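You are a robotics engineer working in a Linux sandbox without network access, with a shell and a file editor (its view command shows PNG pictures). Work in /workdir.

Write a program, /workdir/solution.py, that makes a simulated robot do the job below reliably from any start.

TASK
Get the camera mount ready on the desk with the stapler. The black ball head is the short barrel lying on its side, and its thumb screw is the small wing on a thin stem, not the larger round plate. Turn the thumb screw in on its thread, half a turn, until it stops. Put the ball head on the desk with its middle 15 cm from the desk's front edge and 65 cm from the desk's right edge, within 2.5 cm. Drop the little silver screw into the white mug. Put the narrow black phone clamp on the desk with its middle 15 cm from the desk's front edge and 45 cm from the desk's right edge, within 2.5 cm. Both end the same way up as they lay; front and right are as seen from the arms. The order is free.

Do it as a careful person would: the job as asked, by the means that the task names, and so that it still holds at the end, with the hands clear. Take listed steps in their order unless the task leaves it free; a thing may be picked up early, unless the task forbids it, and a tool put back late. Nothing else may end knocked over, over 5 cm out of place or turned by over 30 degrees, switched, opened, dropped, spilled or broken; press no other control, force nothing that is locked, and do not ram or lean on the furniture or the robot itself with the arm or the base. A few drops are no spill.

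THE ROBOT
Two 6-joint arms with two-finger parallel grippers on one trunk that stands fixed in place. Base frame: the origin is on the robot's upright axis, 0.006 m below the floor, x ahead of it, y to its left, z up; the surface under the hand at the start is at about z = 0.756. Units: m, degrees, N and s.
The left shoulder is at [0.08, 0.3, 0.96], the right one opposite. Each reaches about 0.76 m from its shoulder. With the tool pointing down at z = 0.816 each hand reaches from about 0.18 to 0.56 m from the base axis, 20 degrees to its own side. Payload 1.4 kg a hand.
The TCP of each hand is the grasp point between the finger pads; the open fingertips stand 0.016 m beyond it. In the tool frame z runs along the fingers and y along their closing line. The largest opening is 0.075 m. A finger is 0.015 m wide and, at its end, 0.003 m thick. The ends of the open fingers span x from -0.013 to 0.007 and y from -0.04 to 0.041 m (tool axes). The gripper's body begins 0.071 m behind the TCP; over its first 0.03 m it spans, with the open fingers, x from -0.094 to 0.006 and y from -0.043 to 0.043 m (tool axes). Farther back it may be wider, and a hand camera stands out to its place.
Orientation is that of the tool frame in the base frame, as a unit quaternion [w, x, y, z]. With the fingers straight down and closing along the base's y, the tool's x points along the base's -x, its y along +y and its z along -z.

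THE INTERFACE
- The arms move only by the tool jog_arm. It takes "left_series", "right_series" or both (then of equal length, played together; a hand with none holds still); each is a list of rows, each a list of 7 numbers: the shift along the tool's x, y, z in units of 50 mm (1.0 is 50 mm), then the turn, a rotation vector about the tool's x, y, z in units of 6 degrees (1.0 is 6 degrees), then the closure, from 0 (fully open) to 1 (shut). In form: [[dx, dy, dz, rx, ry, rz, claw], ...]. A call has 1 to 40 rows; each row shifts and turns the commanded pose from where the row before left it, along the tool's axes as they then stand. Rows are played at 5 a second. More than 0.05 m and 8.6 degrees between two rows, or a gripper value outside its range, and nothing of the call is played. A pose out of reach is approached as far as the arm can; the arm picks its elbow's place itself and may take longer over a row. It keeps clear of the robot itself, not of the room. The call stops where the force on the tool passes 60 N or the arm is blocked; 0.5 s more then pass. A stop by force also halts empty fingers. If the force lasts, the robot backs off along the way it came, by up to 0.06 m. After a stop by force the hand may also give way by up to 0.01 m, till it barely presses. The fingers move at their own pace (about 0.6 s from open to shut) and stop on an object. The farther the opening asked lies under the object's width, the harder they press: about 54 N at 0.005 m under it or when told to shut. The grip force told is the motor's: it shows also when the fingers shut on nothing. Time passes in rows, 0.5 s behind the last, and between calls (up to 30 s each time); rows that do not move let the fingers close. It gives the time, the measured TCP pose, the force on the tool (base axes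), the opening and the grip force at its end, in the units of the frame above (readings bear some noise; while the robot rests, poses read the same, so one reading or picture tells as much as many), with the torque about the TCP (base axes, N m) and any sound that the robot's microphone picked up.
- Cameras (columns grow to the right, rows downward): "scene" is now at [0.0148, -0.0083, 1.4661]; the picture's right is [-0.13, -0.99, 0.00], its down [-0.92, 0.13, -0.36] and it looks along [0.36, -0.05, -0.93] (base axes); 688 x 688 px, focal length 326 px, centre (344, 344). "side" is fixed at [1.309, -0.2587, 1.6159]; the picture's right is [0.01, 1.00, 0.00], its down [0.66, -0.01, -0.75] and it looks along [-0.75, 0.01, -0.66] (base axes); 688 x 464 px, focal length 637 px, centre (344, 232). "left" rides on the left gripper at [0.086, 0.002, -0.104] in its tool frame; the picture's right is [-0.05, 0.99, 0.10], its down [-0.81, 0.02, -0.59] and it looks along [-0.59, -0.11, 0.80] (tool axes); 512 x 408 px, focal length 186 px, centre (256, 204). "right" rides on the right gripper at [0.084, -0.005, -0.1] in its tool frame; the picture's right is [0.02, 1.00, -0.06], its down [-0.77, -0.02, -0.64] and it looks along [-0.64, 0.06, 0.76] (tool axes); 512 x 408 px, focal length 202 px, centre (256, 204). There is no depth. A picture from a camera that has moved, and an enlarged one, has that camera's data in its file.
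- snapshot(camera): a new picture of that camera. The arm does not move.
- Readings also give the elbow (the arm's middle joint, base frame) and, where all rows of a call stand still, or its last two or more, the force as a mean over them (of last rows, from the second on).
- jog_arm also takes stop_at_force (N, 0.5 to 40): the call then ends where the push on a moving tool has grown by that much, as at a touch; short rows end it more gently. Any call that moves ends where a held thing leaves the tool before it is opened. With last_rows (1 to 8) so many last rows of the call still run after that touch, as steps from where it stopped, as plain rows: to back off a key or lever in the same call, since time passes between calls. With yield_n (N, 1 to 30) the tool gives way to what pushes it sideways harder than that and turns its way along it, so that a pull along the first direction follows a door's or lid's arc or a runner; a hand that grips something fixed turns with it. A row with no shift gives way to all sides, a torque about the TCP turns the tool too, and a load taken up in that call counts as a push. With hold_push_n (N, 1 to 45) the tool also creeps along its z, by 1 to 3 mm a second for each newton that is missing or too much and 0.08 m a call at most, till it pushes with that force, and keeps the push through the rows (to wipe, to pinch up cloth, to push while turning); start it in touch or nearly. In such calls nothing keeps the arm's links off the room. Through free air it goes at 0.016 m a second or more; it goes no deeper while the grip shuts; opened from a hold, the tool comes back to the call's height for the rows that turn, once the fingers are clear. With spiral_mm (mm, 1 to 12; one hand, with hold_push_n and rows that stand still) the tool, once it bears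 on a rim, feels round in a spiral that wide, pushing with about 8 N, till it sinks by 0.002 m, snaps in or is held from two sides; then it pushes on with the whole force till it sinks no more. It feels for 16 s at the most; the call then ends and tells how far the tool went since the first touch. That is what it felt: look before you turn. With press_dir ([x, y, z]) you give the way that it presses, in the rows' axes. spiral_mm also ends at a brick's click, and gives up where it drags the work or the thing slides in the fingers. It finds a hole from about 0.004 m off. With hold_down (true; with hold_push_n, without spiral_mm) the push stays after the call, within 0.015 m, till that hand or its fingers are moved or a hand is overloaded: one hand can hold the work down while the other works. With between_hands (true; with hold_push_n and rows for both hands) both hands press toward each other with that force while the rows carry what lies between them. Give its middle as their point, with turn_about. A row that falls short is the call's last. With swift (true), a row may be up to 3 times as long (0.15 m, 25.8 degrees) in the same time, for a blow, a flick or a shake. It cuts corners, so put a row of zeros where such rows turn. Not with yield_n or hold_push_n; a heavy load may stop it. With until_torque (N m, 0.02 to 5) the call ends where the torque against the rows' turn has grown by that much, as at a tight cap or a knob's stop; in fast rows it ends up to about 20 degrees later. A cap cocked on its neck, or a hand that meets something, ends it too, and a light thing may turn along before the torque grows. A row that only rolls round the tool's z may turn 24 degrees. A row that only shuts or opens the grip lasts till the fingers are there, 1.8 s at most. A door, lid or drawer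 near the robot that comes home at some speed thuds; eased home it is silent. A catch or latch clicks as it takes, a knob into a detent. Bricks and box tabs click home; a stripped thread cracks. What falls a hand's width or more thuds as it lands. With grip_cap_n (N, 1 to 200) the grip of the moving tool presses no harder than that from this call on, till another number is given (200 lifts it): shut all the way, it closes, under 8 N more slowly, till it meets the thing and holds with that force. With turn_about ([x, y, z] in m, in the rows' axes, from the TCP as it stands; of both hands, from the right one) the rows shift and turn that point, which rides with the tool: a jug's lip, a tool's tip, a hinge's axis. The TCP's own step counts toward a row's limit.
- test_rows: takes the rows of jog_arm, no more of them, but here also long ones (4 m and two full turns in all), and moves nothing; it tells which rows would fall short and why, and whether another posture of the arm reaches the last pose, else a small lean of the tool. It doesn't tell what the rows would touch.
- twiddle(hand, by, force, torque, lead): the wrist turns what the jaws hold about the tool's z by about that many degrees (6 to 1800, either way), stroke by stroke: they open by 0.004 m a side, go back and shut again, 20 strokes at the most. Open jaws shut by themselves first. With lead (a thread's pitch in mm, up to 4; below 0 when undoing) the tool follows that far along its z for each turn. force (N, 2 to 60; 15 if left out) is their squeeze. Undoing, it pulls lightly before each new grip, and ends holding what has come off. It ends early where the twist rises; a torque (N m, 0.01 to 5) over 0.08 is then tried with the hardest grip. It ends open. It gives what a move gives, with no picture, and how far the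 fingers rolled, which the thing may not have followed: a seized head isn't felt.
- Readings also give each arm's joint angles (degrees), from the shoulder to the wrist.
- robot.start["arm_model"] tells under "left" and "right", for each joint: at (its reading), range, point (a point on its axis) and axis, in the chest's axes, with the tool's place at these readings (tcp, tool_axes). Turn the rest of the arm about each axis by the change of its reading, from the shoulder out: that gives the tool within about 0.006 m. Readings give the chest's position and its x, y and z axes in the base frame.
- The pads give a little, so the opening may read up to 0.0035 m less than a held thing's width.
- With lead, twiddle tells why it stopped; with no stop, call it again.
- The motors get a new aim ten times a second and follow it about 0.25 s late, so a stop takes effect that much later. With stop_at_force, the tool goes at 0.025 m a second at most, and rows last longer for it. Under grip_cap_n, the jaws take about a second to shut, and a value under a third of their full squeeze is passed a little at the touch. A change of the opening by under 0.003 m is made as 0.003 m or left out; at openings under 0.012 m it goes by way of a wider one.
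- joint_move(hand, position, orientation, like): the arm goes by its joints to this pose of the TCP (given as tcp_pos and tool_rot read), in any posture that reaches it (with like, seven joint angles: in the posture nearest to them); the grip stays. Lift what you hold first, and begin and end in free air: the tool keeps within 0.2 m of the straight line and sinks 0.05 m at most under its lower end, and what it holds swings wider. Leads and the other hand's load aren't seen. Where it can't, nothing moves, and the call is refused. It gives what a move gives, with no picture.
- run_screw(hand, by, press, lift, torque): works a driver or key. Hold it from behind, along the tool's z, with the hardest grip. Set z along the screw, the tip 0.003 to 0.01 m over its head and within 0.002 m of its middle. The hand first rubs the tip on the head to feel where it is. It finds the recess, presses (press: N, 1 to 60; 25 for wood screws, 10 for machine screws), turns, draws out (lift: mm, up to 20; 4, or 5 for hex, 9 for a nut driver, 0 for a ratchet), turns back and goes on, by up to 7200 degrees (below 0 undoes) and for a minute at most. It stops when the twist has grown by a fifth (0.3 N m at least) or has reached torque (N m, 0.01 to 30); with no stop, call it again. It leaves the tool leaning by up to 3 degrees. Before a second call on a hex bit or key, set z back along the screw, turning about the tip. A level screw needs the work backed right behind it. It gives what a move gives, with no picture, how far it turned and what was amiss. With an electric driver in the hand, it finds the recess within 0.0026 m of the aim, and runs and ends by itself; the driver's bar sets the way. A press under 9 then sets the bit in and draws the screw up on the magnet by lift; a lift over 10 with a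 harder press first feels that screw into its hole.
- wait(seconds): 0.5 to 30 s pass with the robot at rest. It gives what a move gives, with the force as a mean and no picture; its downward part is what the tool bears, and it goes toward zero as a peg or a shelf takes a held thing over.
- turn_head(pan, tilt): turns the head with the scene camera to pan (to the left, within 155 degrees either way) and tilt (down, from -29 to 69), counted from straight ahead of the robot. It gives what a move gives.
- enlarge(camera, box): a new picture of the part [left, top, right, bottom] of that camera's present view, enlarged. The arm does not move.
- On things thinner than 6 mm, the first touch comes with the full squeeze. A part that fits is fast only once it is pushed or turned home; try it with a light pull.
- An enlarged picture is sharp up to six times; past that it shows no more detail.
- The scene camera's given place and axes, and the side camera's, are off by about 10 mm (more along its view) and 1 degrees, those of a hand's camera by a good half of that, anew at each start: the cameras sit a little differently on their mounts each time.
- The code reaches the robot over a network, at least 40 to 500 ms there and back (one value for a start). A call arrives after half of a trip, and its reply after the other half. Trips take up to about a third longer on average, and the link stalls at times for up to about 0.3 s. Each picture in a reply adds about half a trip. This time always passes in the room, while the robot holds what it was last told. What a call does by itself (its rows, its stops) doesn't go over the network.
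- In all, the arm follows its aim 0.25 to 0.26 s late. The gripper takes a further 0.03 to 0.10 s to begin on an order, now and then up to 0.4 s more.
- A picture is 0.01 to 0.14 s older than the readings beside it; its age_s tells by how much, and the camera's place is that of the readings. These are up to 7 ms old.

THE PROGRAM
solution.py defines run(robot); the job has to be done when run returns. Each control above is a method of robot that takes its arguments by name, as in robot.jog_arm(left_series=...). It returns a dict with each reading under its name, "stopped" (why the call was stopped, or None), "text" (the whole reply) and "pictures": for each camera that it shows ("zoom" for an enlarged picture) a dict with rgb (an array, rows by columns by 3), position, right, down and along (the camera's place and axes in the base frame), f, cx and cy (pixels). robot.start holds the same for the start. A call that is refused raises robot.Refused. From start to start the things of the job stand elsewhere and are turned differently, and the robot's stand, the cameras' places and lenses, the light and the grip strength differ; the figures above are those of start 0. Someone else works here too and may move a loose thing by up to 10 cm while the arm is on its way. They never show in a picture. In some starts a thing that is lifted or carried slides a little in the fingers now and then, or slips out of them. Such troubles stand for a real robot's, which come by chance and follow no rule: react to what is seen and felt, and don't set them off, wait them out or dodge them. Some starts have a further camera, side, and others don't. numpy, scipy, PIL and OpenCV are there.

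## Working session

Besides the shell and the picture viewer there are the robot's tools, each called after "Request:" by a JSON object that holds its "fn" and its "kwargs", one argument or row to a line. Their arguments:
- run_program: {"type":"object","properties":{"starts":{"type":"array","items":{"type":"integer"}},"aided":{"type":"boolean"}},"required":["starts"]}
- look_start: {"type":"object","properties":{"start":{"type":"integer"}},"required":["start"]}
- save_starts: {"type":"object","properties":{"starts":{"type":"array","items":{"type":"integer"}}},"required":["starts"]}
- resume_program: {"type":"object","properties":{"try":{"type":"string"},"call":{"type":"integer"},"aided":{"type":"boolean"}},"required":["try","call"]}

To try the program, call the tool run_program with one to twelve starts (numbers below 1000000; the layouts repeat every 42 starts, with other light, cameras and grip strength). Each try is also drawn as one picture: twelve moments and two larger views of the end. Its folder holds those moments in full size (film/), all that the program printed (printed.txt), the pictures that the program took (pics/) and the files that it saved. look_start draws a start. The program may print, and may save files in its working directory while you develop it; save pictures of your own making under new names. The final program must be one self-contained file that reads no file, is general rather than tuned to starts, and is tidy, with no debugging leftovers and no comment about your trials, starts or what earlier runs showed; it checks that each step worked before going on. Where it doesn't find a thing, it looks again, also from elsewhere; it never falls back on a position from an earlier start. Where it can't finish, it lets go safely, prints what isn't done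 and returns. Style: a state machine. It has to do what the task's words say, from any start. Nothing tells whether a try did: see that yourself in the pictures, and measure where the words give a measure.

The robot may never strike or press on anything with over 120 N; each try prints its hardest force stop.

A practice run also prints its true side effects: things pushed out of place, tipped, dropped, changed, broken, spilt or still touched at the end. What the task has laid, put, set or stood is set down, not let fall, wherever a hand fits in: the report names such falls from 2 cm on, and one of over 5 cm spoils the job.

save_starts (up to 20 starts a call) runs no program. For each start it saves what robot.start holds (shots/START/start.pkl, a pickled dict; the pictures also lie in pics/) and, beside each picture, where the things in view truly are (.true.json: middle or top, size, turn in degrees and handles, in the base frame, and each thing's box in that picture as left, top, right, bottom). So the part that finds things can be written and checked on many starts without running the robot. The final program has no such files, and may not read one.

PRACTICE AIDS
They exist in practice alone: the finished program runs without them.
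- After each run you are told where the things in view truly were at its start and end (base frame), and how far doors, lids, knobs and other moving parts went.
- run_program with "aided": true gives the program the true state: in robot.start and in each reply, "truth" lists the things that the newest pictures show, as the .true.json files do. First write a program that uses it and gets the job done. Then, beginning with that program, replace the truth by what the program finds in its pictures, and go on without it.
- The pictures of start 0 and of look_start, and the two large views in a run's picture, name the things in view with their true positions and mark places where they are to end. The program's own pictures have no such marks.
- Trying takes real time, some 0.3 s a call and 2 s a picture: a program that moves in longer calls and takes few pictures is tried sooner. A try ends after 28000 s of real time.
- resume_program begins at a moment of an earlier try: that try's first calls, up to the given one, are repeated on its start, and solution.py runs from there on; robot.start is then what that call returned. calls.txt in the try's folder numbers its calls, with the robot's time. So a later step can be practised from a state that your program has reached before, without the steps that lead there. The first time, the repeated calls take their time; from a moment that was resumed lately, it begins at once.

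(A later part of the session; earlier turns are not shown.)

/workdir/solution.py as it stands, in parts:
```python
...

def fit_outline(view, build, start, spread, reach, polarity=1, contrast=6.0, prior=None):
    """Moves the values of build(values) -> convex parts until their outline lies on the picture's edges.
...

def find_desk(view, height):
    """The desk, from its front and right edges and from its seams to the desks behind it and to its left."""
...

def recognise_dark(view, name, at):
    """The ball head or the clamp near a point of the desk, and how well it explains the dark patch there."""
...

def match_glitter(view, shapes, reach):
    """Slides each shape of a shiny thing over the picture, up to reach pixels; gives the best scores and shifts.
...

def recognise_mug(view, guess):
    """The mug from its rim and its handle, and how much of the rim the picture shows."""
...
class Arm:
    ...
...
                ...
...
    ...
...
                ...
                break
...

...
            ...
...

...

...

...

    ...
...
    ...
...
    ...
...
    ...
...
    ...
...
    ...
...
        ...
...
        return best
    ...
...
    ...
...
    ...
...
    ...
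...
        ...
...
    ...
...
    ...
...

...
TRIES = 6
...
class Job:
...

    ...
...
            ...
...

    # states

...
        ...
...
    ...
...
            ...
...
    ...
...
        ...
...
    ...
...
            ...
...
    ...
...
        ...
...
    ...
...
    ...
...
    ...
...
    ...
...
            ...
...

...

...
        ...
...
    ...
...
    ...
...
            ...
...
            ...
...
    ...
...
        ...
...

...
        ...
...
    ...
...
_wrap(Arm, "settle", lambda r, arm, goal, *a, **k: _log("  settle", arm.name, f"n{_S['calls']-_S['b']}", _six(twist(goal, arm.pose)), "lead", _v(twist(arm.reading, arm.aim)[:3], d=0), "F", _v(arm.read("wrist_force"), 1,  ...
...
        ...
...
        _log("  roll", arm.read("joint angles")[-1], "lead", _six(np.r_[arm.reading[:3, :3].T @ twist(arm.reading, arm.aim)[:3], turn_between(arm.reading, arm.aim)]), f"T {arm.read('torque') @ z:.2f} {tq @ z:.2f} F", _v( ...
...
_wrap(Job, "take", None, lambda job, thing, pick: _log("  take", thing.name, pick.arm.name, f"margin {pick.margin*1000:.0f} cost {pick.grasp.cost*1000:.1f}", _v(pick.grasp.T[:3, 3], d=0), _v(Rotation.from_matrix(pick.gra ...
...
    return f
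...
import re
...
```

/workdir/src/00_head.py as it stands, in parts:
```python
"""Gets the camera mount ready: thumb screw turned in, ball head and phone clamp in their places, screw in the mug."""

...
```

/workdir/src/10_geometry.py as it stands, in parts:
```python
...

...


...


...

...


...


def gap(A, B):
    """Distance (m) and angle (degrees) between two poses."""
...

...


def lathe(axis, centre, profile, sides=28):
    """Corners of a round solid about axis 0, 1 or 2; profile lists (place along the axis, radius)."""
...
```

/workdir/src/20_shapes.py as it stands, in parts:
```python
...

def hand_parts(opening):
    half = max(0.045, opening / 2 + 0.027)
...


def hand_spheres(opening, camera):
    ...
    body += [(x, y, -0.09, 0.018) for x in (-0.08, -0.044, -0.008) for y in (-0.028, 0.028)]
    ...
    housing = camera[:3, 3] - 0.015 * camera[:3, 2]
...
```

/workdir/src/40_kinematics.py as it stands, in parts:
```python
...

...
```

```bash
cd /workdir && python - <<'EOF'
s=open('src/10_geometry.py').read()
s=s.replace('''def gap(A, B):''','''def twist(A, B):
    """Shift and rotation vector, in base axes, that lead from pose A to pose B."""
    return np.r_[B[:3, 3] - A[:3, 3], A[:3, :3] @ turn_between(A, B)]


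def twisted(poses, six):
    """Poses shifted, and turned about their own origins, in base axes."""
    poses = np.array(poses)
    poses[..., :3, :3] = nudge(six)[:3, :3] @ poses[..., :3, :3]
    poses[..., :3, 3] += six[:3]
    return poses


def gap(A, B):''')
s=s.replace('''def shifted(T, shift):
    return pose(T[:3, 3] + shift, T[:3, :3])
''','''def moved(T, parts):
    return [apply(T, part) for part in parts]


def shifted(poses, shift):
    poses = np.array(poses)
    poses[..., :3, 3] += shift
    return poses
''')
s=s.replace('''def lathe(''','''def cube(middle, half):
    return box(*[(-half, half)] * 3) + middle


def lathe(''')
open('src/10_geometry.py','w').write(s)
s=open('src/40_kinematics.py').read()
a=s.index('def wrist_rotation'); b=s.index('class Linkage')
s=s[:a]+'''def tool_rotation(turn, tilt=0.0):
    """The tool facing this way on the desk, with its fingertips tilted ahead from straight down."""
    return rot("z", turn) @ rot("y", -tilt) @ DOWN


'''+s[b:]
s=s.replace('"angles slack wrist knuckle elbow"','"slack wrist knuckle elbow"')
s=s.replace("slack is the least room left to a limit, in mm of reach or in degrees.","slack is the least room left to a limit (m of reach; a degree counts as 2.5 mm).")
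s=s.replace('''        angles = np.degrees(np.stack([np.arctan2(out[:, 1], out[:, 0]), pitch, lean, roll], 1))
''','')
s=s.replace('''        slack = np.minimum.reduce([room.min(1), 1000 * (self.upper + self.fore - span), 115 - np.abs(angles[:, 0])])
        return Posture(angles, slack, wrist, knuckle, elbow)
''','''        return Posture(np.minimum(0.0025 * room.min(1), self.upper + self.fore - span), wrist, knuckle, elbow)

    def polar(self, T):
        """A tool pose as swing and reach about the shoulder, height, turn against the swing, tilt and lean."""
        out = T[:3, 3] - self.base
        turn, tilt, lean = Rotation.from_matrix(T[:3, :3] @ DOWN).as_euler("ZYX", degrees=True)
        return np.array([heading(out), np.hypot(*out[:2]), T[2, 3], wrap(turn - heading(out)), -tilt, lean])

    def from_polar(self, rows):
        swing, reach, height, turn, tilt, lean = np.reshape(rows, (-1, 6)).T
        poses = np.tile(np.eye(4), (len(swing), 1, 1))
        poses[:, :3, :3] = Rotation.from_euler("ZYX", np.c_[swing + turn, -tilt, lean], degrees=True).as_matrix() @ DOWN
        poses[:, :2, 3] = self.base[:2] + reach[:, None] * np.c_[np.cos(np.radians(swing)), np.sin(np.radians(swing))]
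        poses[:, 2, 3] = height
        return poses
''')
s=s.replace('''    free = spheres[..., 2] - floor
    for block in blocks:
        free = np.minimum(free, block.distance(spheres))
    return (free - spheres[..., 3]).min(1)
''','''    room = np.minimum((spheres[..., 2] - spheres[..., 3]).min(1) - floor, 0.06)
    middle = spheres[..., :3].mean(1)
    extent = np.linalg.norm(spheres[0, :, :3] - middle[0], axis=1).max() + 0.04
    for block in blocks:
        near = block.distance(middle) < extent + room
        if near.any():
            room[near] = np.minimum(room[near], (block.distance(spheres[near]) - spheres[near, :, 3]).min(1))
    return room
''').replace("the least distance of its spheres from the blocks and from a level floor.","the least distance of its spheres from the blocks and from a level floor, up to 6 cm.")
open('src/40_kinematics.py','w').write(s)
s=open('src/20_shapes.py').read()
s=s.replace("for z in (-0.115, -0.145)]","for z in (-0.115, -0.145, -0.18)]")
s=s.replace('''def hand_parts(opening):
    half = max(0.045, opening / 2 + 0.027)
    return fingers(opening) + [box((-0.094, 0.008), (-half, half), (-0.078, -0.054))]
''','''def hand_parts(opening):
    half = max(0.045, opening / 2 + 0.027)
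    return fingers(opening) + [box((-0.094, 0.008), (-half, half), (-0.078, -0.054)),
                               box((-0.094, 0.008), (-0.043, 0.043), (-0.12, -0.07))]
''')
open('src/20_shapes.py','w').write(s)
EOF
cat > src/60_robot.py <<'EOF'
# --------------------------------------------------------------------------- cameras and arms

class Trouble(Exception):
    """A step did not work out."""


class Rig:
    """The robot, its latest readings and its two arms."""

    def __init__(self, robot):
        self.robot, self.readings = robot, dict(robot.start)
        self.lenses = {name: View.of(picture, np.eye(4)) for name, picture in robot.start["pictures"].items()}
        self.left, self.right = self.arms = Arm(self, "left"), Arm(self, "right")

    def call(self, control, **arguments):
        try:
            reply = getattr(self.robot, control)(**arguments)
        except self.robot.Refused as refusal:
            raise Trouble(f"{control} was refused: {refusal}") from refusal
        self.readings.update(reply)
        return reply

    def picture(self, camera, T=None, points=None):
        """A new picture; given points and the camera's pose T, it is enlarged to them."""
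        if points is None:
            return self.call("snapshot", camera=camera)["pictures"][camera]
        lens = self.lenses[camera]
        pixels = lens.project(apply(inverse(T), points))
        span = lens.size * np.clip((np.ptp(pixels, axis=0) / lens.size).max(), 1 / 6, 0.9)
        corner = np.clip((pixels.min(0) + pixels.max(0) - span) / 2, 0, lens.size - span)
        return self.call("enlarge", camera=camera, box=[int(v) for v in (*corner, *corner + span)])["pictures"]["zoom"]


class Head:
    """The scene camera, whose mount is measured against the robot's own shoulder plate."""

    def __init__(self, rig):
        self.rig, self.mount, self.T = rig, np.eye(4), np.eye(4)

    def turn(self, pan, tilt):
        self.rig.call("turn_head", pan=float(pan), tilt=float(tilt))
        picture = self.rig.picture("scene")
        self.T = camera_pose(picture) @ self.mount
        return picture

    def calibrate(self, tilt):
        picture = self.turn(0, tilt)
        given = camera_pose(picture)
        fit = fit_outline(View.of(picture, np.eye(4)), lambda six: [apply(inverse(given @ nudge(six)), SHOULDER_PLATE)],
                          np.zeros(6), [0.01, 0.01, 0.015, 0.017, 0.017, 0.017], 22, contrast=10)
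        if fit.quality < 0.5:
            raise Trouble("the scene camera does not show the shoulder plate")
        self.mount = nudge(fit.values)
        self.T = given @ self.mount

    def view(self, points=None):
        view = View.of(self.rig.picture("scene", self.T, points), self.T)
        return view.hide([SHOULDER_PLATE] + self.rig.left.parts() + self.rig.right.parts(), 3)


class Arm:
    """One arm. Its readings are off by a bias that changes with posture; its own camera measures that bias."""

    BIAS_SPREAD = np.array([0.007, 0.007, 0.007, 0.05, 0.05, 0.04])
    FRICTION_LEAD = np.radians([0.13, 0.4, 0.2, 0.2, 0.18, 0.15])

    def __init__(self, rig, name):
        self.rig, self.name, self.side = rig, name, 1 if name == "left" else -1
        self.linkage = Linkage(rig.readings["arm_model"][name], np.array(rig.readings["chest position"]))
        self.aim = self.sighted_from = self.reading
        self.camera = inverse(self.reading) @ camera_pose(rig.readings["pictures"][name])
        self.opening = self.width
        self.bias, self.doubt = np.zeros(6), np.diag(self.BIAS_SPREAD ** 2)

    def read(self, what):
        return np.array(self.rig.readings[f"{self.name}_{what}"], float)

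    @property
    def reading(self):
        return pose(self.read("tcp_pos"), Rotation.from_quat(np.roll(self.read("tool_rot"), -1)).as_matrix())

    @property
    def pose(self):
        return twisted(self.reading, self.bias)

    @property
    def width(self):
        return float(self.read("gripper_width"))

    def slack(self, poses):
        return self.linkage.solve(twisted(poses, -self.bias)).slack

    def parts(self):
        """Convex parts that cover the arm as it stands."""
        posture, base = self.linkage.solve(self.reading[None]), self.linkage.base
        chain = [base - 0.09 * UP, base, posture.elbow[0], posture.elbow[0] + 0.06 * UP, posture.knuckle[0],
                 posture.wrist[0], apply(self.pose, (-0.044, 0, -0.11))]
        joint = lathe(2, 0, [(-0.047, 0.02), (-0.02, 0.047), (0.02, 0.047), (0.047, 0.02)], 8)
        housing = self.camera[:3, 3] - 0.015 * self.camera[:3, 2]
        stalk = [cube(housing, 0.02), np.vstack([cube(housing, 0.011), cube(housing * [0, 1, 1], 0.011)])]
        links = [np.vstack([a + joint, b + joint]) for a, b in zip(chain, chain[1:])]
        return links + moved(self.pose, hand_parts(self.width) + stalk)

    # moving

    def play(self, aims, **options):
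        """Leads the commanded pose through these poses, one a row."""
        for first in range(0, len(aims), 40):
            way = [self.aim, *aims[first:first + 40]]
            rows = [[*apply(inverse(a), b[:3, 3]) / 0.05, *np.degrees(turn_between(a, b)) / 6,
                     np.clip(1 - self.opening / FULL_OPENING, 0, 1)] for a, b in zip(way, way[1:])]
            reply = self.rig.call("jog_arm", **{f"{self.name}_series": np.array(rows).tolist()}, **options)
            self.aim = way[-1]
            if reply["stopped"]:
                passed = np.concatenate([line(a, b, 0.001, 0.4) for a, b in zip(way, way[1:])])
                self.aim = passed[np.linalg.norm((passed - self.reading) * [0.1, 0.1, 0.1, 1], axis=(1, 2)).argmin()]
                raise Trouble(reply["stopped"].split(";")[0])
            if "out of reach" in reply["text"]:
                self.aim = self.reading

    def follow(self, knots, step):
        """Goes by the polar knots of a route."""
        poses = []
        for a, b in zip(knots, knots[1:]):
            swing, reach, height, turn, tilt, lean = b - a
            length = np.linalg.norm([math.radians(swing) * max(a[1], b[1]), reach, height])
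            count = math.ceil(max(length / step, (abs(swing + turn) + math.hypot(tilt, lean)) / 6, 1))
            poses.extend(self.linkage.from_polar(np.linspace(a, b, count + 1)[1:]))
        aims = twisted(poses, -self.bias)
        self.play(np.concatenate([line(self.aim, aims[0], 0.045, 8), aims[1:]]))

    def move(self, goal, step=0.012):
        self.play(line(self.aim, twisted(goal, -self.bias), step))

    def settle(self, goal, tolerance=0.0012, tries=7):
        """Closes in on a pose, leading each joint through its friction; gives the distance that is left."""
        target, weights = twisted(goal, -self.bias), np.array([1, 1, 1, 0.12, 0.12, 0.12])[:, None]
        for _ in range(tries):
            error, lead = twist(self.reading, target), twist(self.reading, self.aim)
            if np.linalg.norm(error * [1, 1, 1, 0.04, 0.04, 0.04]) < tolerance:
                break
            if np.linalg.norm(lead[:3]) > 0.017 and lead[:3] @ error[:3] > 0:
                break
            J = self.linkage.jacobian(self.read("joint angles"), self.reading[:3, 3])
            K = J * weights
            need, has = np.linalg.solve(K.T @ K + 1e-4 * np.eye(6), K.T @ (np.c_[error, lead] * weights)).T
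            way = np.sign(need) * (np.abs(need) * np.linalg.norm(K, axis=0) > 0.0005)
            lead += J @ (way * np.maximum(self.FRICTION_LEAD - way * has, 0))
            self.play(line(self.aim, twisted(target, lead), 0.006, 4))
        return gap(self.reading, target)[0]

    def touch_down(self, limit, step=0.004):
        """Lowers the hand until it, or what it holds, rests on something; then it barely presses."""
        for _ in range(math.ceil(limit / step) + 4):
            before = self.reading[2, 3]
            self.play(line(self.aim, shifted(self.aim, -step * UP), 0.0041))
            lag = self.reading[2, 3] - self.aim[2, 3]
            if before - self.reading[2, 3] < 0.4 * step and (self.read("wrist_force")[2] > 5 or lag > 0.018):
                self.play([shifted(self.aim, max(lag - 0.003, 0) * UP)])
                return
        raise Trouble("the hand did not meet the desk")

    def grip(self, opening, **options):
        self.opening = opening
        self.play([self.aim] * 2, **options)
        return self.width

    # seeing

    def calibrate_camera(self):
        """Measures how the camera sits on the hand, from the fingers that it shows."""
        given, six, spread = self.camera, np.zeros(6), [0.005, 0.005, 0.005, 0.01, 0.01, 0.01]
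        for opening in (FULL_OPENING, 0.025):
            shape = fingers(self.grip(opening))
            view = View.of(self.rig.picture(self.name, given, box((-0.03, 0.03), (-0.08, 0.08), (-0.03, 0.03))), given)
            fit = fit_outline(view, lambda values: moved(given @ inverse(given @ nudge(values)), shape), six, spread, 30)
            if fit.quality < 0.4:
                raise Trouble(f"the {self.name} camera does not show the fingers")
            six, spread = fit.values, fit.covariance
        self.camera = given @ nudge(six)

    def view(self, points=None):
        T = self.pose @ self.camera
        view = View.of(self.rig.picture(self.name, T, points), T)
        return view.hide(moved(self.pose, hand_parts(self.width)), 2 + 0.01 * view.f)

    def explain(self, view, point, shift):
        """The likeliest bias under which a point would show shifted by so many pixels, and its covariance."""
        distance, angle = gap(self.sighted_from, self.reading)
        self.sighted_from = self.reading
        kept = math.exp(-(0.1 + distance / 0.4 + angle / 120) ** 2)
        self.doubt = kept * self.doubt + (1 - kept) * np.diag(self.BIAS_SPREAD ** 2)
        J = np.array([view.project(self.as_seen(self.bias + step, [point])[0]) - view.project(point)
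                      for step in 1e-5 * np.eye(6)]).T / 1e-5
        noise = np.eye(2) * (0.0007 * view.pixels_per_metre(point)) ** 2
        gain = self.doubt @ J.T @ np.linalg.inv(J @ self.doubt @ J.T + noise)
        return self.bias + gain @ shift, self.doubt - gain @ J @ self.doubt

    def as_seen(self, bias, parts):
        """Where parts would seem to be in this arm's views if its bias were another."""
        reading = self.reading
        return moved(twisted(reading, self.bias) @ inverse(twisted(reading, bias)), parts)

    def adopt(self, bias, doubt, good):
        if not good or np.linalg.norm(bias[:3]) > 0.03 or np.linalg.norm(bias[3:]) > 0.2:
            raise Trouble("the thing is not where it was")
        self.bias, self.doubt = bias, doubt

    def sight_outline(self, view, parts, polarity, contrast):
        """Corrects the bias by the outline of a thing whose place is known."""
        middle = np.vstack(parts).mean(0)
        per_metre = view.pixels_per_metre(middle)
        _, shifts = match_outlines(view, [parts], 0.03 * per_metre, 0.0012 * per_metre, polarity, contrast)
        start, _ = self.explain(view, middle, shifts[0])
        fit = fit_outline(view, lambda bias: self.as_seen(bias, parts), start, self.doubt, 0.004 * per_metre,
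                          polarity, contrast / 6, prior=self.bias)
        self.adopt(fit.values, fit.covariance, fit.quality > 0.55)

    def sight(self, thing):
        """Looks at a thing from close by and corrects the bias by it."""
        if thing.name == "screw":
            view = self.view(cube(thing.at, 0.025))
            turned = [thing.put(thing.at, turn).parts for turn in range(0, 360, 15)]
            scores, shifts = match_glitter(view, turned, 0.024 * view.pixels_per_metre(thing.at))
            self.adopt(*self.explain(view, thing.at, shifts[scores.argmax()]), scores.max() > 0.35)
        elif thing.name == "mug":
            rim = mug_rim(thing.floor, *thing.at[:2], thing.scale)
            view = self.view(cube(rim[0].mean(0), 0.05))
            ridges = view.ridges(0.007 * view.pixels_per_metre(rim[0].mean(0)))
            self.sight_outline(ridges, rim, -1, 0.05 * np.median(view.grey))
        else:
            view = self.view(cube(thing.at + 0.005 * UP, 0.045))
            self.sight_outline(view, thing.parts, 1, 0.3 * np.median(view.grey))


EOF
cat > src/70_planning.py <<'EOF'
# --------------------------------------------------------------------------- what is known, and planning in it

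GOALS = {"ball head": (0.15, 0.65), "clamp": (0.15, 0.45)}  # from the desk's front edge and from its right edge
HOVER = 0.045  # how far above a grasp the hand stops to look
CARRY = 0.02  # how far above the desk things are carried
AMPLE = 0.025  # more room than this makes no plan better

Grasp = namedtuple("Grasp", "T opening width cost")  # T is the tool's pose in the thing's frame
Pick = namedtuple("Pick", "arm grasp way_out margin")


def pinch_pose(point, depth, turn, tilt):
    """The tool pose that has a point in the middle of the finger blades, which reach this deep below it."""
    corners = np.array([[0.006, -0.056], [0.006, 0.015], [0.005, TIP], [-0.0064, TIP], [-0.0274, -0.0116]])
    edge = np.vstack([np.linspace(a, b, 150) for a, b in zip(corners, corners[1:])])
    edge = np.insert(edge, 1, 0, axis=1) @ tool_rotation(0, tilt).T
    level = edge[:, 2].min() + depth
    across = edge[np.abs(edge[:, 2] - level) < 0.0004, 0]
    return pose(point - rot("z", turn) @ [(across.min() + across.max()) / 2, 0, level], tool_rotation(turn, tilt))


def grasps_of(thing):
    """The ways to take a thing from the desk."""
    if thing.name == "ball head":
        holds = [((x, 0, 0), 0.011, turn, 0.056, 0.0348, cost) for x, turn, cost in ((-0.021, 0, 0), (-0.024, 180, 4))]
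    elif thing.name == "clamp":
        holds = [((x, 0, 0.015), 0.011, turn, 0.056, 0.0336, 0) for x in (-0.029, 0.029) for turn in (0, 180)]
        holds += [((0, 0, 0.006), 0.0055, turn, 0.056, 0.0336, 3) for turn in (0, 180)]
        holds += [((x, y, 0.021), 0.008, turn, 0.032, 0.009, 3) for x in (-0.0325, 0.0325) for y in (-0.007, 0.007)
                  for turn in (90, 270)]
    else:
        holds = [((-0.001, 0, 0), 0.0045, turn, 0.032, 0.012, abs(wrap(turn - 90, 180)) / 45) for turn in range(0, 360, 15)]
    skews = (0,) if thing.name == "screw" else (0, -10, 10, -20, 20)
    return [Grasp(pinch_pose(np.array(point) * thing.scale, depth, turn + skew, tilt), opening + abs(skew) / 2500,
                  width * thing.scale, (cost + abs(skew) / 3 + abs(tilt - 18) / 10) / 1000)
            for point, depth, turn, opening, width, cost in holds for skew in skews for tilt in range(-22, 55, 5)]


def spheres_of(thing):
    """Spheres that cover a thing, in its own frame."""
    corners = np.vstack([part[::max(1, len(part) // 10)] for part in thing.shape])
    return np.c_[corners, np.full(len(corners), 0.001)]


class World:
    """The desk and the things on it, as last seen."""

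    def __init__(self):
        self.desk, self.floor = None, SHOULDER_PLATE[0, 2]
        self.things, self.clutter = {}, []

    def goal(self, name):
        return apply(self.desk.frame, (*GOALS[name], 0))

    def blocks(self, *without):
        """Everything to keep clear of, but for the things named."""
        blocks = [Block.around(SHOULDER_PLATE), Block((0, 0), 0, (0, 0), 2.0, 0.05)] + self.clutter
        if self.desk:
            divider = box((self.desk.depth - 0.01, 2.0), (0.1, self.desk.width - 0.1), (0.25,))
            blocks.append(Block.around(apply(self.desk.frame, divider)))
        return blocks + [block for thing in self.things.values() if thing.name not in without for block in thing.blocks()]

    # looking

    def plan_of(self, view, beyond=0.0):
        """The desk top in a view, with the things that are known hidden."""
        plan = view.from_above(self.desk.frame, (0, self.desk.depth - 0.012 + beyond), (0.01, self.desk.width - 0.01), 0.002)
        return plan.hide([part for thing in self.things.values() for part in thing.parts], 2 if beyond else 5)

    def close_up(self, eye, middle, half):
        view = eye.view(cube(middle, half))
        return view.hide([part for thing in self.things.values() for part in thing.parts], 3)

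    def search(self, eye, view, names):
        """Finds the things named in a view from this eye, and confirms each in an enlarged picture."""
        if "mug" in names:
            guess = spot_mug(self.plan_of(view, 0.12), self.floor)
            mug, quality = recognise_mug(self.close_up(eye, guess.at + 0.07 * UP, 0.07), guess)
            if quality > 0.6:
                self.things["mug"] = mug
        for name in (name for name in GOALS if name in names):
            plan = self.plan_of(view, 0.04)
            dark = cv2.morphologyEx(dark_mask(plan, 41).astype(np.uint8), cv2.MORPH_CLOSE, disc(5))
            guesses = [recognise_dark(plan, name, points.mean(0)) for points in patches(plan, dark, self.floor, 4e-4)[:5]]
            for guess, _ in sorted(guesses, key=lambda entry: -entry[1])[:2]:
                at = np.r_[guess.at[:2], self.floor]
                thing, quality = recognise_dark(self.close_up(eye, at, 0.06), name, at)
                if quality > 0.5:
                    self.things[name] = thing
                    break
        if "screw" in names:
            for at in spot_specks(self.plan_of(view), self.floor, 5):
                screw, quality = recognise_screw(self.close_up(eye, at, 0.02), at)
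                if quality > 0.4:
                    self.things["screw"] = screw
                    break

    # clearance

    def margins(self, arm, poses, opening, blocks, tips_down=False, close=()):
        """For each tool pose, the least room to the arm's limits, the desk, the blocks and those it has to come close to."""
        margin = arm.slack(poses)
        able = margin > -0.005
        if able.any():
            blade, body = (carried(poses[able], spheres) for spheres in hand_spheres(opening, arm.camera))
            rooms = [margin[able], room_around(blade, blocks, -1.0 if tips_down else self.floor),
                     room_around(body, [*blocks, *close], self.floor - 0.005), 3 * room_around(blade, close)]
            margin[able] = np.minimum.reduce(rooms)
        return margin

    def access(self, arm, poses, opening, blocks, close=(), rise=HOVER):
        """The room at tool poses on the desk and on the better way out of each: straight up, or back along the fingers."""
        back = -poses[:, :3, 2] / np.maximum(-poses[:, 2, 2:3], 0.7)
        back[:, 2] = 1
        ways = rise * np.array([np.broadcast_to(UP, back.shape), back])
        rooms = np.array([np.minimum(*(self.margins(arm, shifted(poses, share * way), opening, blocks, True, close)
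                                       for share in (0.4, 1.0))) for way in ways])
        best, rows = np.minimum(rooms, AMPLE).argmax(0), np.arange(len(poses))
        return np.minimum(rooms[best, rows], self.margins(arm, poses, opening, blocks, True, close)), ways[best, rows]

    def route(self, arm, goal, blocks, load=None):
        """Polar knots of a clear way to a pose: high for an empty hand, low and level with a load (spheres)."""
        ends = np.array([arm.linkage.polar(arm.pose), arm.linkage.polar(goal)])
        spread = np.array([15, 0.07, 0.04, 25, 10 if load is None else 0, 0])
        share = np.linspace(0, 1, 11)[:, None]
        cruise, random = self.floor + 0.16, np.random.default_rng(0)

        def judge(knots):
            polar = (knots[:, :-1, None] + share * np.diff(knots, axis=1)[:, :, None]).reshape(len(knots), -1, 6)
            poses = arm.linkage.from_polar(polar)
            room = self.margins(arm, poses, max(arm.width, arm.opening), blocks, load is not None)
            if load is not None:
                spheres = carried(poses, load)
                room = np.minimum(room, np.minimum(room_around(spheres, blocks), 2.5 * room_around(spheres, [], self.floor)))
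            room, places = room.reshape(len(knots), -1), poses[:, :3, 3].reshape(len(knots), -1, 3)
            from_ends = np.linalg.norm(places[:, :, None] - places[:, None, [0, -1]], axis=-1)
            wanted = np.minimum((room[:, None, [0, -1]] + 0.25 * from_ends).min(2), 0.035)
            steps = np.linalg.norm(np.diff(places, axis=1), axis=-1)
            level = np.linalg.norm(np.diff(places[..., :2], axis=1), axis=-1)
            off_height = cruise - places[:, 1:, 2] if load is None else places[:, 1:, 2] - ends[:, 2].min()
            cost = (steps + 30 * level * off_height.clip(0)).sum(1) + np.abs(np.diff(knots[..., 3:], axis=1)).sum((1, 2)) / 800
            lack = (wanted - room).clip(0)
            return cost + 60 * lack.max(1) + 60 * lack.mean(1), (room - np.minimum(wanted - 0.006, 0.008)).min(1)

        best = ends[[0, 0, 0, 1, 1]]
        best[2] = ends.mean(0)
        options = np.array([best] * 12)
        options[:, 1:4, 2] = np.maximum(best[1:4, 2], np.tile([0, cruise, cruise + 0.05], 4)[:, None])
        options[:, 1:4, 1] = np.minimum(best[1:4, 1], np.repeat([1, 0.52, 0.44, 0.36], 3)[:, None])
        for scale in np.geomspace(1.3, 0.1, 14):
            cost, spare = judge(options)
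            best, clear = options[cost.argmin()], spare[cost.argmin()] >= 0
            options = np.array([best] * 40)
            options[1:, 1:4] += scale * spread * random.normal(size=(39, 3, 6)) * (random.random((39, 3, 6)) < 0.3)
        if not clear:
            raise Trouble(f"there is no clear way for the {arm.name} hand")
        return best

    # choosing

    def picks(self, thing, arms, grasps):
        """The best ways for these arms to take a thing."""
        poses = thing.pose @ np.array([grasp.T for grasp in grasps])
        openings = np.array([grasp.opening for grasp in grasps])
        close = thing.blocks()[3:] if thing.name == "ball head" else ()
        found = []
        for arm in arms:
            own = []
            for opening in np.unique(openings):
                chosen = np.flatnonzero(openings == opening)
                rooms, ways = self.access(arm, poses[chosen], opening, self.blocks(thing.name), close)
                own += [Pick(arm, grasps[k], way, room) for k, way, room in zip(chosen, ways, rooms) if room > 0.002]
            found += sorted(own, key=lambda pick: pick.grasp.cost - min(pick.margin, AMPLE))[:40]
        return found

    def free_spots(self, *without):
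        """Points of the desk between the arms, the roomiest first."""
        spots = box(np.arange(0.36, 0.49, 0.04), np.arange(-0.2, 0.17, 0.06), (self.floor,))
        room = np.min([block.beside(spots) for block in self.blocks(*without)], 0)
        room = np.minimum(room, 1.5 * apply(inverse(self.desk.frame), spots)[:, 0])
        return spots[np.argsort(0.2 * np.linalg.norm(spots[:, :2] - (0.38, -0.05), axis=1) - room.clip(0, 0.19))]

    def placing(self, arm, thing, grasp, spots):
        """The best of the spots to set a held thing down on, and how turned: (merit, the thing there, the way out)."""
        options = [(spot, turn) for spot in spots for turn in range(0, 360, 15)]
        frames = np.array([pose((*spot[:2], thing.at[2]), rot("z", turn)) for spot, turn in options])
        blocks = self.blocks(thing.name)
        rooms, ways = self.access(arm, frames @ grasp.T, grasp.opening, blocks)
        rooms = np.minimum(rooms, room_around(carried(frames, spheres_of(thing)), blocks))
        askew = np.array([abs(wrap(turn - heading(spot - arm.rig.right.linkage.base))) for spot, turn in options])
        merit = np.minimum(rooms - 0.008, AMPLE) - askew / 30000
        k = merit.argmax()
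        return merit[k], thing.put(*options[k]), ways[k]

    def transfer(self, thing, arms, goal):
        """A pick and a spot for moving a thing to the goal or, failing that, to where it is easier to take."""
        picks, options = self.picks(thing, arms, grasps_of(thing)), []
        for spots, detour in (([] if goal is None else [goal], 0.0), (self.free_spots(thing.name)[:2], 0.012)):
            for pick in picks if len(spots) else ():
                merit, there, _ = self.placing(pick.arm, thing, pick.grasp, spots)
                if merit > 0:
                    options.append((merit / 2 + min(pick.margin, AMPLE) - pick.grasp.cost - detour, pick, there.at))
        if not options:
            raise Trouble(f"the {thing.name} cannot be reached")
        return max(options, key=lambda option: option[0])[1:]

    def drop(self, arm):
        """The best pose for letting the screw go into the mug: (merit, pose, the way out)."""
        mug = self.things["mug"]
        top, out = self.floor + MUG_HEIGHT * mug.scale, unit((mug.at - arm.linkage.base) * [1, 1, 0])
        wall = [Block(at, 0, (0, 0), top, 0.003) for at in lathe(2, mug.at, [(0, MUG_RADIUS * mug.scale - 0.002)], 20)]
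        options = [(depth, ahead, turn, tilt) for depth in (0.028, 0.016, 0.004) for ahead in (0, 0.006)
                   for turn in range(-90, 91, 30) for tilt in range(8, 70, 5)]
        poses = np.array([pinch_pose(np.r_[mug.at[:2], top - depth] + ahead * out, 0.0045, heading(out) + turn, tilt)
                          for depth, ahead, turn, tilt in options])
        rooms, ways = self.access(arm, poses, 0.02, self.blocks("mug", "screw"), wall, 0.07)
        depth, _, turn, tilt = np.array(options).T
        merit = np.minimum(rooms, AMPLE) + (depth - 0.028) / 6 - np.abs(turn) / 50000 - np.abs(tilt - 18) / 30000
        k = merit.argmax()
        return merit[k], poses[k], ways[k]

    def presentations(self, twister):
        """Poses of the ball head in the air with its thumb screw raised toward the twister, and the twister's room."""
        frames = np.array([pose(spot + 0.062 * UP, rot("z", turn) @ rot("x", roll))
                           for spot in self.free_spots("ball head")[:14] for turn in range(-60, 31, 10) for roll in (42, 52)])
        blocks = self.blocks("ball head")
        stroke = [wing_pinch(0, HOVER)] + [wing_pinch(angle) for angle in range(0, 201, 40)]
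        rooms = [self.margins(twister, frames @ T, 0.03, blocks) for T in stroke]
        return frames, np.min(rooms + [room_around(carried(frames, spheres_of(self.things["ball head"])), blocks)], 0)

    def presenting(self, holder, grasp, presentations):
        """The best of the presentations for this hold on the ball head: (merit, pose of the ball head)."""
        frames, rooms = presentations
        rooms = np.minimum(rooms, self.margins(holder, frames @ grasp.T, grasp.width, self.blocks("ball head")))
        merit = np.minimum(rooms - 0.008, AMPLE) + rooms / 20
        return merit.max(), frames[merit.argmax()]


def wing_pinch(angle, standoff=0.0, scale=1.0):
    """The tool's pose in the ball head's frame when it pinches the wing, turned in by this angle."""
    along_screw = np.array([[0, -1, 0], [0, 0, -1], [1, 0, 0]])
    return pose(WING * scale + (0, TIP - 0.0035 + standoff, 0), along_screw @ rot("z", angle))


EOF
cat > src/80_job.py <<'EOF'
# --------------------------------------------------------------------------- the job

Hold = namedtuple("Hold", "arm thing grasp")
CHORES = {"screw": "the little screw is not in the mug",
          "thumb screw": "the thumb screw is not turned in to its stop",
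          "ball head": "the ball head is not in its place",
          "clamp": "the phone clamp is not in its place"}
TRIES = 6
WELL_PLACED = 0.01


class Job:
    """The state machine. Each state is a method that does one step, checks it and returns the next state."""

    def __init__(self, robot):
        self.rig, self.world = Rig(robot), World()
        self.head = Head(self.rig)
        self.holder, self.twister = self.rig.right, self.rig.left
        self.done, self.tries = set(), Counter()
        self.ready = False
        self.chore = self.hold = self.spot = None
        self.turned = 0.0

    def run(self):
        state = self.prepare
        while state:
            try:
                state = state()
            except Trouble as trouble:
                print(f"{state.__name__}: {trouble}")
                self.tries["trouble"] += 1
                state = self.recover if self.tries["trouble"] < 25 else self.finish

    # states

    def prepare(self):
        """Clears the view, finds the desk, feels its height and measures the cameras' mounts."""
        world = self.world
        self.tries["prepare"] += 1
        if self.tries["prepare"] > 3:
            return self.finish
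        for arm in self.rig.arms:
            self.park(arm)
        self.head.calibrate((62, 67, 58)[self.tries["prepare"] - 1])
        self.locate_desk(SHOULDER_PLATE[0, 2] - 0.1)
        self.survey(("mug", "ball head", "clamp", "screw"))
        heights = []
        for arm in self.rig.arms:
            heights.append(self.feel_desk(arm))
            self.park(arm)
        if np.ptp(heights) > 0.025:
            raise Trouble("the hands disagree about the desk's height")
        for arm, height in zip(self.rig.arms, heights):
            arm.bias[2] += np.mean(heights) - height
        self.locate_desk(np.mean(heights))
        self.ready = True
        return self.choose

    def choose(self):
        """Looks at the desk with the hands clear, and picks the next chore."""
        self.survey({"mug", "ball head", "clamp", "screw"} - (self.done & {"screw"}))
        things = self.world.things
        for name in GOALS:
            self.done.discard(name)
            allowed = WELL_PLACED if self.tries[name] < TRIES else 2 * WELL_PLACED
            if name in things and np.linalg.norm((things[name].at - self.world.goal(name))[:2]) < allowed:
                self.done.add(name)
        waiting = [chore for chore in CHORES if chore not in self.done and self.tries[chore] < TRIES]
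        if "thumb screw" in waiting and "ball head" in waiting:
            waiting.remove("ball head")
        if not waiting:
            return self.finish
        self.chore = min(waiting, key=lambda chore: self.tries[chore] // 3)
        self.tries[self.chore] += 1
        needed = {"screw": {"screw", "mug"}, "thumb screw": {"ball head"}}.get(self.chore, {self.chore})
        if needed - set(things):
            self.tries[self.chore] += 2
            raise Trouble(f"the {' and the '.join(sorted(needed - set(things)))} cannot be found")
        return {"screw": self.take_screw, "thumb screw": self.take_ball_head}.get(self.chore, self.take_to_goal)

    def take_to_goal(self):
        return self.take_across(self.world.things[self.chore], self.world.goal(self.chore))

    def take_screw(self):
        screw = self.world.things["screw"]
        drops = {arm: self.world.drop(arm)[0] for arm in self.rig.arms}
        able = [arm for arm in drops if drops[arm] > 0]
        if not able:
            raise Trouble("the mug cannot be reached")
        picks = self.world.picks(screw, able, grasps_of(screw))
        if not picks:
            return self.take_across(screw, None)
        self.take(screw, max(picks, key=lambda pick: min(pick.margin, AMPLE) + drops[pick.arm] - pick.grasp.cost))
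        return self.drop_screw

    def drop_screw(self):
        """Carries the screw to the mug, makes sure of the mug and lets the screw go inside its rim."""
        arm = self.hold.arm
        merit, inside, way_out = self.world.drop(arm)
        if merit <= 0:
            raise Trouble("the mug cannot be reached")
        self.carry(shifted(inside, way_out))
        try:
            arm.sight(self.world.things["mug"])
        except Trouble:
            return self.find_mug_again
        for share in (0.6, 0.3, 0.0):
            if arm.settle(shifted(inside, share * way_out), 0.0025) > 0.008:
                raise Trouble("the fingers did not get into the mug")
        self.check_hold()
        arm.grip(arm.width + 0.009)
        self.hold = None
        self.done.add("screw")
        arm.move(shifted(inside, way_out))
        self.park(arm)
        return self.choose

    def find_mug_again(self):
        arm = self.hold.arm
        self.tries["mug"] += 1
        arm.move(shifted(arm.pose, -0.02 * arm.pose[:3, 2]))
        self.travel(arm, arm.linkage.from_polar([30 * arm.side, 0.32, self.world.floor + 0.16, 0, 10, 0])[0])
        self.survey(("mug", "ball head", "clamp"))
        if "mug" not in self.world.things or self.tries["mug"] > TRIES:
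            raise Trouble("the mug cannot be made out")
        return self.drop_screw

    def take_ball_head(self):
        """The holder takes the ball head by the rear of its barrel, which leaves the thumb screw free."""
        world, thing = self.world, self.world.things["ball head"]
        grasps = [grasp for grasp in grasps_of(thing) if grasp.T[1, 1] > 0.98 and grasp.T[0, 2] > 0.1]
        presentations = world.presentations(self.twister)
        options = [(min(world.presenting(self.holder, pick.grasp, presentations)[0], pick.margin) - pick.grasp.cost, pick)
                   for pick in world.picks(thing, [self.holder], grasps)]
        merit, pick = max(options, key=lambda option: option[0], default=(-1, None))
        if merit < (0.008 if self.tries["thumb screw"] < 3 else 0.0):
            return self.take_across(thing, None)
        self.take(thing, pick)
        return self.present

    def present(self):
        """Raises the thumb screw toward the other hand."""
        _, frame = self.world.presenting(self.holder, self.hold.grasp, self.world.presentations(self.twister))
        self.carry(frame @ self.hold.grasp.T)
        self.holder.settle(frame @ self.hold.grasp.T, 0.004)
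        return self.turn_thumb_screw

    def turn_thumb_screw(self):
        arm, thing = self.twister, self.hold.thing
        frame = self.holder.pose @ inverse(self.hold.grasp.T)
        holder = moved(self.holder.pose, hand_parts(self.holder.width))
        beside = [Block.around(part) for part in holder + moved(frame, thing.shape)]
        arm.opening = 0.045
        self.travel(arm, frame @ wing_pinch(0, HOVER, thing.scale), beside)
        for standoff in (HOVER, 0.014):
            arm.settle(frame @ wing_pinch(0, standoff, thing.scale), 0.003)
            view = arm.view(cube(frame[:3, 3], 0.04))
            view.hide(holder, 0.004 * view.pixels_per_metre(frame[:3, 3]))
            arm.sight_outline(view, moved(frame, thing.shape), 1, 0.3 * np.median(view.grey))
        arm.grip(0.016)
        arm.settle(frame @ wing_pinch(0, 0.011, thing.scale))
        arm.settle(frame @ wing_pinch(0, 0, thing.scale))
        arm.grip(0)
        for angle in [30] * 5 + [10] * 2 + [3] * 9:
            arm.play(line(arm.aim, arm.aim @ pose(rotation=rot("z", angle)), turn=5))
        arm.play(line(arm.aim, arm.reading))
        arm.grip(0.014)
        arm.move(arm.pose @ pose((0, 0, -HOVER)))
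        self.done.add("thumb screw")
        self.park(arm, beside)
        self.spot = self.world.goal("ball head")
        return self.set_down

    def set_down(self):
        """Carries what is held to its spot, or to a free one, lowers it till it rests and lets it go."""
        arm, thing, grasp = self.hold
        for spots in ([self.spot], self.world.free_spots(thing.name)[:6]):
            merit, there, way_out = self.world.placing(arm, thing, grasp, spots)
            if merit > 0:
                break
        self.carry(shifted(there.pose @ grasp.T, CARRY * UP))
        arm.settle(shifted(there.pose @ grasp.T, 0.01 * UP), 0.002, 3)
        self.let_go(way_out)
        self.park(arm)
        return self.choose

    def recover(self):
        """Sets down what is still held, and takes the hands away for a new look."""
        if self.hold and self.hold.arm.width > 0.002:
            self.tries["set down"] += 1
            if self.tries["set down"] % 3:
                self.spot = self.world.free_spots(self.hold.thing.name)[0]
                return self.set_down
            self.let_go(HOVER * UP)
        self.hold = None
        for arm in (self.twister, self.holder):
            self.park(arm)
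        return self.choose if self.ready else self.prepare

    def finish(self):
        for chore, complaint in CHORES.items():
            if chore not in self.done:
                print(f"Not done: {complaint}.")

    # steps that the states share

    def locate_desk(self, height):
        desk = find_desk(self.head.view(), height)
        if desk is None:
            raise Trouble("the desk cannot be made out")
        self.world.desk, self.world.floor = desk, height

    def survey(self, names):
        world, view = self.world, self.head.view()
        world.things = {}
        world.search(self.head, view, names)
        world.clutter = find_clutter(world.plan_of(view), world.floor)

    def feel_desk(self, arm):
        """Touches a bare spot of the desk with shut fingers; gives the height of their tips."""
        world = self.world
        poses = np.array([pose(spot + TIP * UP, tool_rotation(heading(spot - arm.linkage.base)))
                          for spot in world.free_spots()])
        rooms, _ = world.access(arm, poses, FULL_OPENING, world.blocks())
        self.travel(arm, shifted(poses[np.minimum(rooms, 0.04).argmax()], 0.07 * UP))
        arm.opening = 0
        arm.touch_down(0.15, 0.012)
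        height = apply(arm.pose, (0, 0, TIP))[2]
        arm.move(shifted(arm.pose, 0.025 * UP))
        arm.calibrate_camera()
        return height

    def travel(self, arm, goal, beside=()):
        held = [self.hold.thing.name] if self.hold else []
        arm.follow(self.world.route(arm, goal, [*self.world.blocks(*held), *beside]), 0.03)

    def park(self, arm, beside=()):
        parked = arm.linkage.from_polar([88 * arm.side, 0.29, 1.0, 0, 15, 0])[0]
        if gap(arm.pose, parked)[0] > 0.04:
            self.travel(arm, parked, beside)

    def take_across(self, thing, goal):
        pick, self.spot = self.world.transfer(thing, self.rig.arms, goal)
        self.take(thing, pick)
        return self.set_down

    def take(self, thing, pick):
        """Goes to a thing, looks at it twice on the way down, grips it and lifts it clear of the desk."""
        arm, grasp, target = pick.arm, pick.grasp, thing.pose @ pick.grasp.T
        arm.opening = FULL_OPENING if pick.margin > 0.02 else grasp.opening
        self.travel(arm, shifted(target, pick.way_out))
        arm.sight(thing)
        arm.settle(shifted(target, (0.3 if thing.name == "screw" else 0.6) * pick.way_out), 0.002)
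        arm.sight(thing)
        arm.grip(grasp.opening)
        arm.settle(shifted(target, (0.15 if thing.name == "screw" else 0.4) * pick.way_out), 0.002)
        if arm.settle(target) > 0.005:
            arm.move(shifted(target, pick.way_out))
            raise Trouble(f"the fingers did not get around the {thing.name}")
        width = arm.grip(0)
        if abs(width - grasp.width) > 0.0065:
            arm.grip(grasp.opening)
            arm.move(shifted(target, pick.way_out))
            raise Trouble(f"the fingers did not close on the {thing.name}")
        self.hold = Hold(arm, thing, grasp._replace(width=width))
        arm.settle(shifted(arm.pose, pick.way_out * CARRY / HOVER), 0.004, 2)
        self.check_hold()

    def check_hold(self):
        arm, thing, grasp = self.hold
        if arm.width < 0.4 * grasp.width:
            raise Trouble(f"the {thing.name} slipped out of the fingers")

    def carry(self, goal):
        arm, thing, grasp = self.hold
        load = spheres_of(thing)
        load[:, :3] = apply(inverse(grasp.T), load[:, :3])
        arm.follow(self.world.route(arm, goal, self.world.blocks(thing.name), load), 0.018)
        self.check_hold()

    def let_go(self, way_out):
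        arm, thing, grasp = self.hold
        arm.touch_down(arm.pose[2, 3] - self.world.floor + 0.01)
        frame = arm.pose @ inverse(grasp.T)
        self.world.things[thing.name] = thing.put(frame[:3, 3], heading(frame[:3, 0]))
        arm.grip(arm.width + 0.018)
        self.hold = None
        arm.settle(shifted(arm.pose, way_out), 0.01, 1)


def run(robot):
    Job(robot).run()
EOF
sed -i 's/from collections import namedtuple/from collections import Counter, namedtuple/' src/00_head.py
cat > dev/wrap.py <<'EOF'


# ======================= development tracing (not part of the final file)
import os, time, pickle, functools
_S = {"rig": None, "n": 0, "truth": {}, "calls": 0, "t0": time.time(), "last": {}}
os.makedirs("fits", exist_ok=True); _F = open("trace.txt", "w", buffering=1)
def _log(*a): print(f"{_S['calls']:3d} {_S['rig'].readings['time_s'] if _S['rig'] else 0:6.1f}", *a, file=_F)
def _v(x, k=1000, d=1): return "[" + " ".join(f"{v*k:.{d}f}" for v in np.ravel(x)) + "]"
def _six(x): return _v(x[:3]) + _v(x[3:], 57.3)
def _wrap(owner, name, after, before=None):
    f = owner[name] if isinstance(owner, dict) else getattr(owner, name)
    @functools.wraps(f)
    def g(*a, **k):
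        t = time.process_time(); b = before(*a, **k) if before else None
        try: r = f(*a, **k)
        except Trouble as e:
            if not hasattr(e, "seen"): e.seen = 1; _log("TROUBLE", name, e)
            raise
        _S["dt"] = time.process_time() - t; _S["b"] = b
        if after: after(r, *a, **k)
        return r
    if isinstance(owner, dict): owner[name] = g
    else: setattr(owner, name, g)
def _draw(view, parts, tag):
    im = cv2.cvtColor((255 * (np.clip(view.grey * (6 if np.median(view.grey) < 8 else 1), 0, 255) / 255) ** .7).astype(np.uint8), cv2.COLOR_GRAY2BGR)
    im[view.hidden, 0] = im[view.hidden, 0] // 2 + 60
    c = [view.project(p) for p in parts]; i, j, sh, n = outline(c, 3.0); f = np.vstack(c); P = np.round(f[i] + sh[:, None] * (f[j] - f[i])).astype(int)
    P = P[((P >= 0) & (P < view.size)).all(1)]; im[P[:, 1], P[:, 0]] = (0, 255, 0)
    if len(P) and view.size[0] > 600:
        u = P.mean(0).astype(int); im = np.pad(im, ((204, 204), (256, 256), (0, 0)))[u[1]:u[1] + 408, u[0]:u[0] + 512].copy()
    cv2.imwrite(f"fits/{_S['calls']:03d}_{tag}.jpg", im, [1, 92])
def _call(r, rig, control, **k):
    _S["rig"] = rig; _S["calls"] += 1
    if r.get("stopped"): _log("STOPPED", r["stopped"])
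    for l in r["text"].split("\n"):
        if "out of reach" in l or "sound" in l.lower() or "hear" in l.lower() or "itself" in l: _log("TEXT", l[:200])
    t = r.get("truth") or []
    for x in (t["things"] if isinstance(t, dict) else t):
        if "centre" not in x: continue
        o = _S["last"].get(x["name"]); _S["truth"][x["name"]] = x
        if "now" in x:
            if o and abs(o["now"] - x["now"]) > (2 if x["moves"] == "turns" else .002): _log("      ~", x["name"], x["now"])
            elif o: continue
        elif o and (np.linalg.norm(np.subtract(o["centre"], x["centre"])) > .0035 or abs(wrap(o["yaw"] - x["yaw"])) > 4 or abs(o["tilt"] - x["tilt"]) > 3):
            _log("      ~", x["name"], x["centre"], x["yaw"], x["tilt"])
        elif o: continue
        _S["last"][x["name"]] = x
_wrap(Rig, "call", _call)
def _dark(r, view, name, at):
    if view.size[0] == view.size[1] or view.size[0] == 512: _log("  dark", name, _v(r[0].at, d=0), f"turn {r[0].turn:.0f} s{r[0].scale:.3f} bend {r[0].bend:.0f} q{r[1]:.2f}"); _draw(view, r[0].parts, name[:4])
_G = globals()
_wrap(_G, "recognise_dark", _dark)
_wrap(_G, "recognise_mug", lambda r, view, g: (_log("  mug", _v(r[0].at, d=0), f"turn {r[0].turn:.0f} s{r[0].scale:.3f} q{r[1]:.2f}"), _draw(view, r[0].parts, "mug")))
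_wrap(_G, "match_glitter", lambda r, view, shapes, reach: (_log(f"  glitter q{r[0].max():.2f} turn {r[0].argmax()*360//len(shapes)}", _v(np.vstack(shapes[0]).mean(0), d=0)),
      _draw(view, [p + view.T[:3, :2] @ r[1][r[0].argmax()] / view.pixels_per_metre(p[0]) for p in shapes[r[0].argmax()]], "screw")))
def _fit(r, view, build, *a, **k): _S["fit"] = (view, build(r.values), r)
_wrap(_G, "fit_outline", _fit)
def _adopt(arm, bias, doubt, good):
    f = _S.pop("fit", None)
    if f and f[0].size[0] == 512: _draw(f[0], f[1], "sight")
    _log("  sight", arm.name, _six(bias), "+-", _six(np.sqrt(np.diag(doubt))), f"q{f[2].quality:.2f}" if f else "", good)
_wrap(Arm, "adopt", None, _adopt)
_wrap(Arm, "view", lambda *a, **k: _S.pop("fit", None))
_wrap(Arm, "calibrate_camera", lambda r, arm: (_log("  mount", _six(_S["fit"][2].values), f"q{_S['fit'][2].quality:.2f}"), _draw(*_S["fit"][:2], "fingers")))
_wrap(_G, "find_desk", lambda r, v, h: _log("  desk", r and (_v(r.frame[:3, 3], d=0), round(heading(r.frame[:3, 0]), 1), _v([r.depth, r.width], d=0))))
_wrap(Arm, "settle", lambda r, arm, goal, *a, **k: _log("  settle", arm.name, f"n{_S['calls']-_S['b']}", _six(twist(goal, arm.pose)), "lead", _v(twist(arm.reading, arm.aim)[:3], d=0), "F", _v(arm.read("wrist_force"), 1, 0)), lambda *a, **k: _S["calls"])
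_wrap(Arm, "touch_down", lambda r, arm, *a, **k: _log("  touch", arm.name, f"n{_S['calls']-_S['b']}", _v(arm.pose[:3, 3])), lambda *a, **k: _S["calls"])
_wrap(Arm, "grip", lambda r, arm, o, **k: _log("  grip", arm.name, f"{o*1000:.0f} -> {r*1000:.1f}", arm.read("finger_force")))
def _play(r, arm, aims, **k):
    if _S.get("state", "").startswith("turn_") and arm.opening == 0:
        z = arm.reading[:3, 2]; tq = arm.read("torque") + np.cross(-arm.reading[:3, :3] @ arm.linkage.wrist_in_tool, arm.read("wrist_force"))
        _log("  roll", arm.read("joint angles")[-1], "lead", _six(np.r_[arm.reading[:3, :3].T @ twist(arm.reading, arm.aim)[:3], turn_between(arm.reading, arm.aim)]), f"T {arm.read('torque') @ z:.2f} {tq @ z:.2f} F", _v(arm.read("wrist_force"), 1, 0), f"w{arm.width*1000:.1f} h{arm.rig.right.width*1000:.1f}", _S["truth"].get("ball head thumb screw", {}).get("now"))
_wrap(Arm, "play", _play)
_wrap(World, "route", lambda r, w, arm, *a, **k: _log("  route", arm.name, " ".join(_v(x * [1, 1000, 1000, 1, 1, 1], 1, 0) for x in r), f"{_S['dt']:.1f}s"))
_wrap(Job, "take", None, lambda job, thing, pick: _log("  take", thing.name, pick.arm.name, f"margin {pick.margin*1000:.0f} cost {pick.grasp.cost*1000:.1f}", _v(pick.grasp.T[:3, 3], d=0), _v(Rotation.from_matrix(pick.grasp.T[:3, :3] @ DOWN).as_euler("ZYX"), 57.3, 0)))
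def _state(n):
    def f(job): _S["state"] = n; _S["job"] = job; _log("==", n, f"cpu {time.process_time():.0f} real {time.time()-_S['t0']:.0f}", sorted(job.done) if n in ("finish", "choose") else "")
    return f
_src = open(__file__).read() if "__file__" in globals() and os.path.exists(__file__) else open("/workdir/solution.py").read()
import re
for _n in re.findall(r"def (\w+)\(self\):", _src[_src.index("    # states"):_src.index("    # steps that")]): _wrap(Job, _n, None, _state(_n))
EOF
cat > build.sh <<'EOF'
#!/bin/bash
cd /workdir; cat src/*.py > solution.py; [ "$1" = final ] || cat dev/wrap.py >> solution.py; python -m py_compile solution.py && wc -l solution.py
EOF
chmod +x build.sh && ./build.sh
```

```text
1597 solution.py
```

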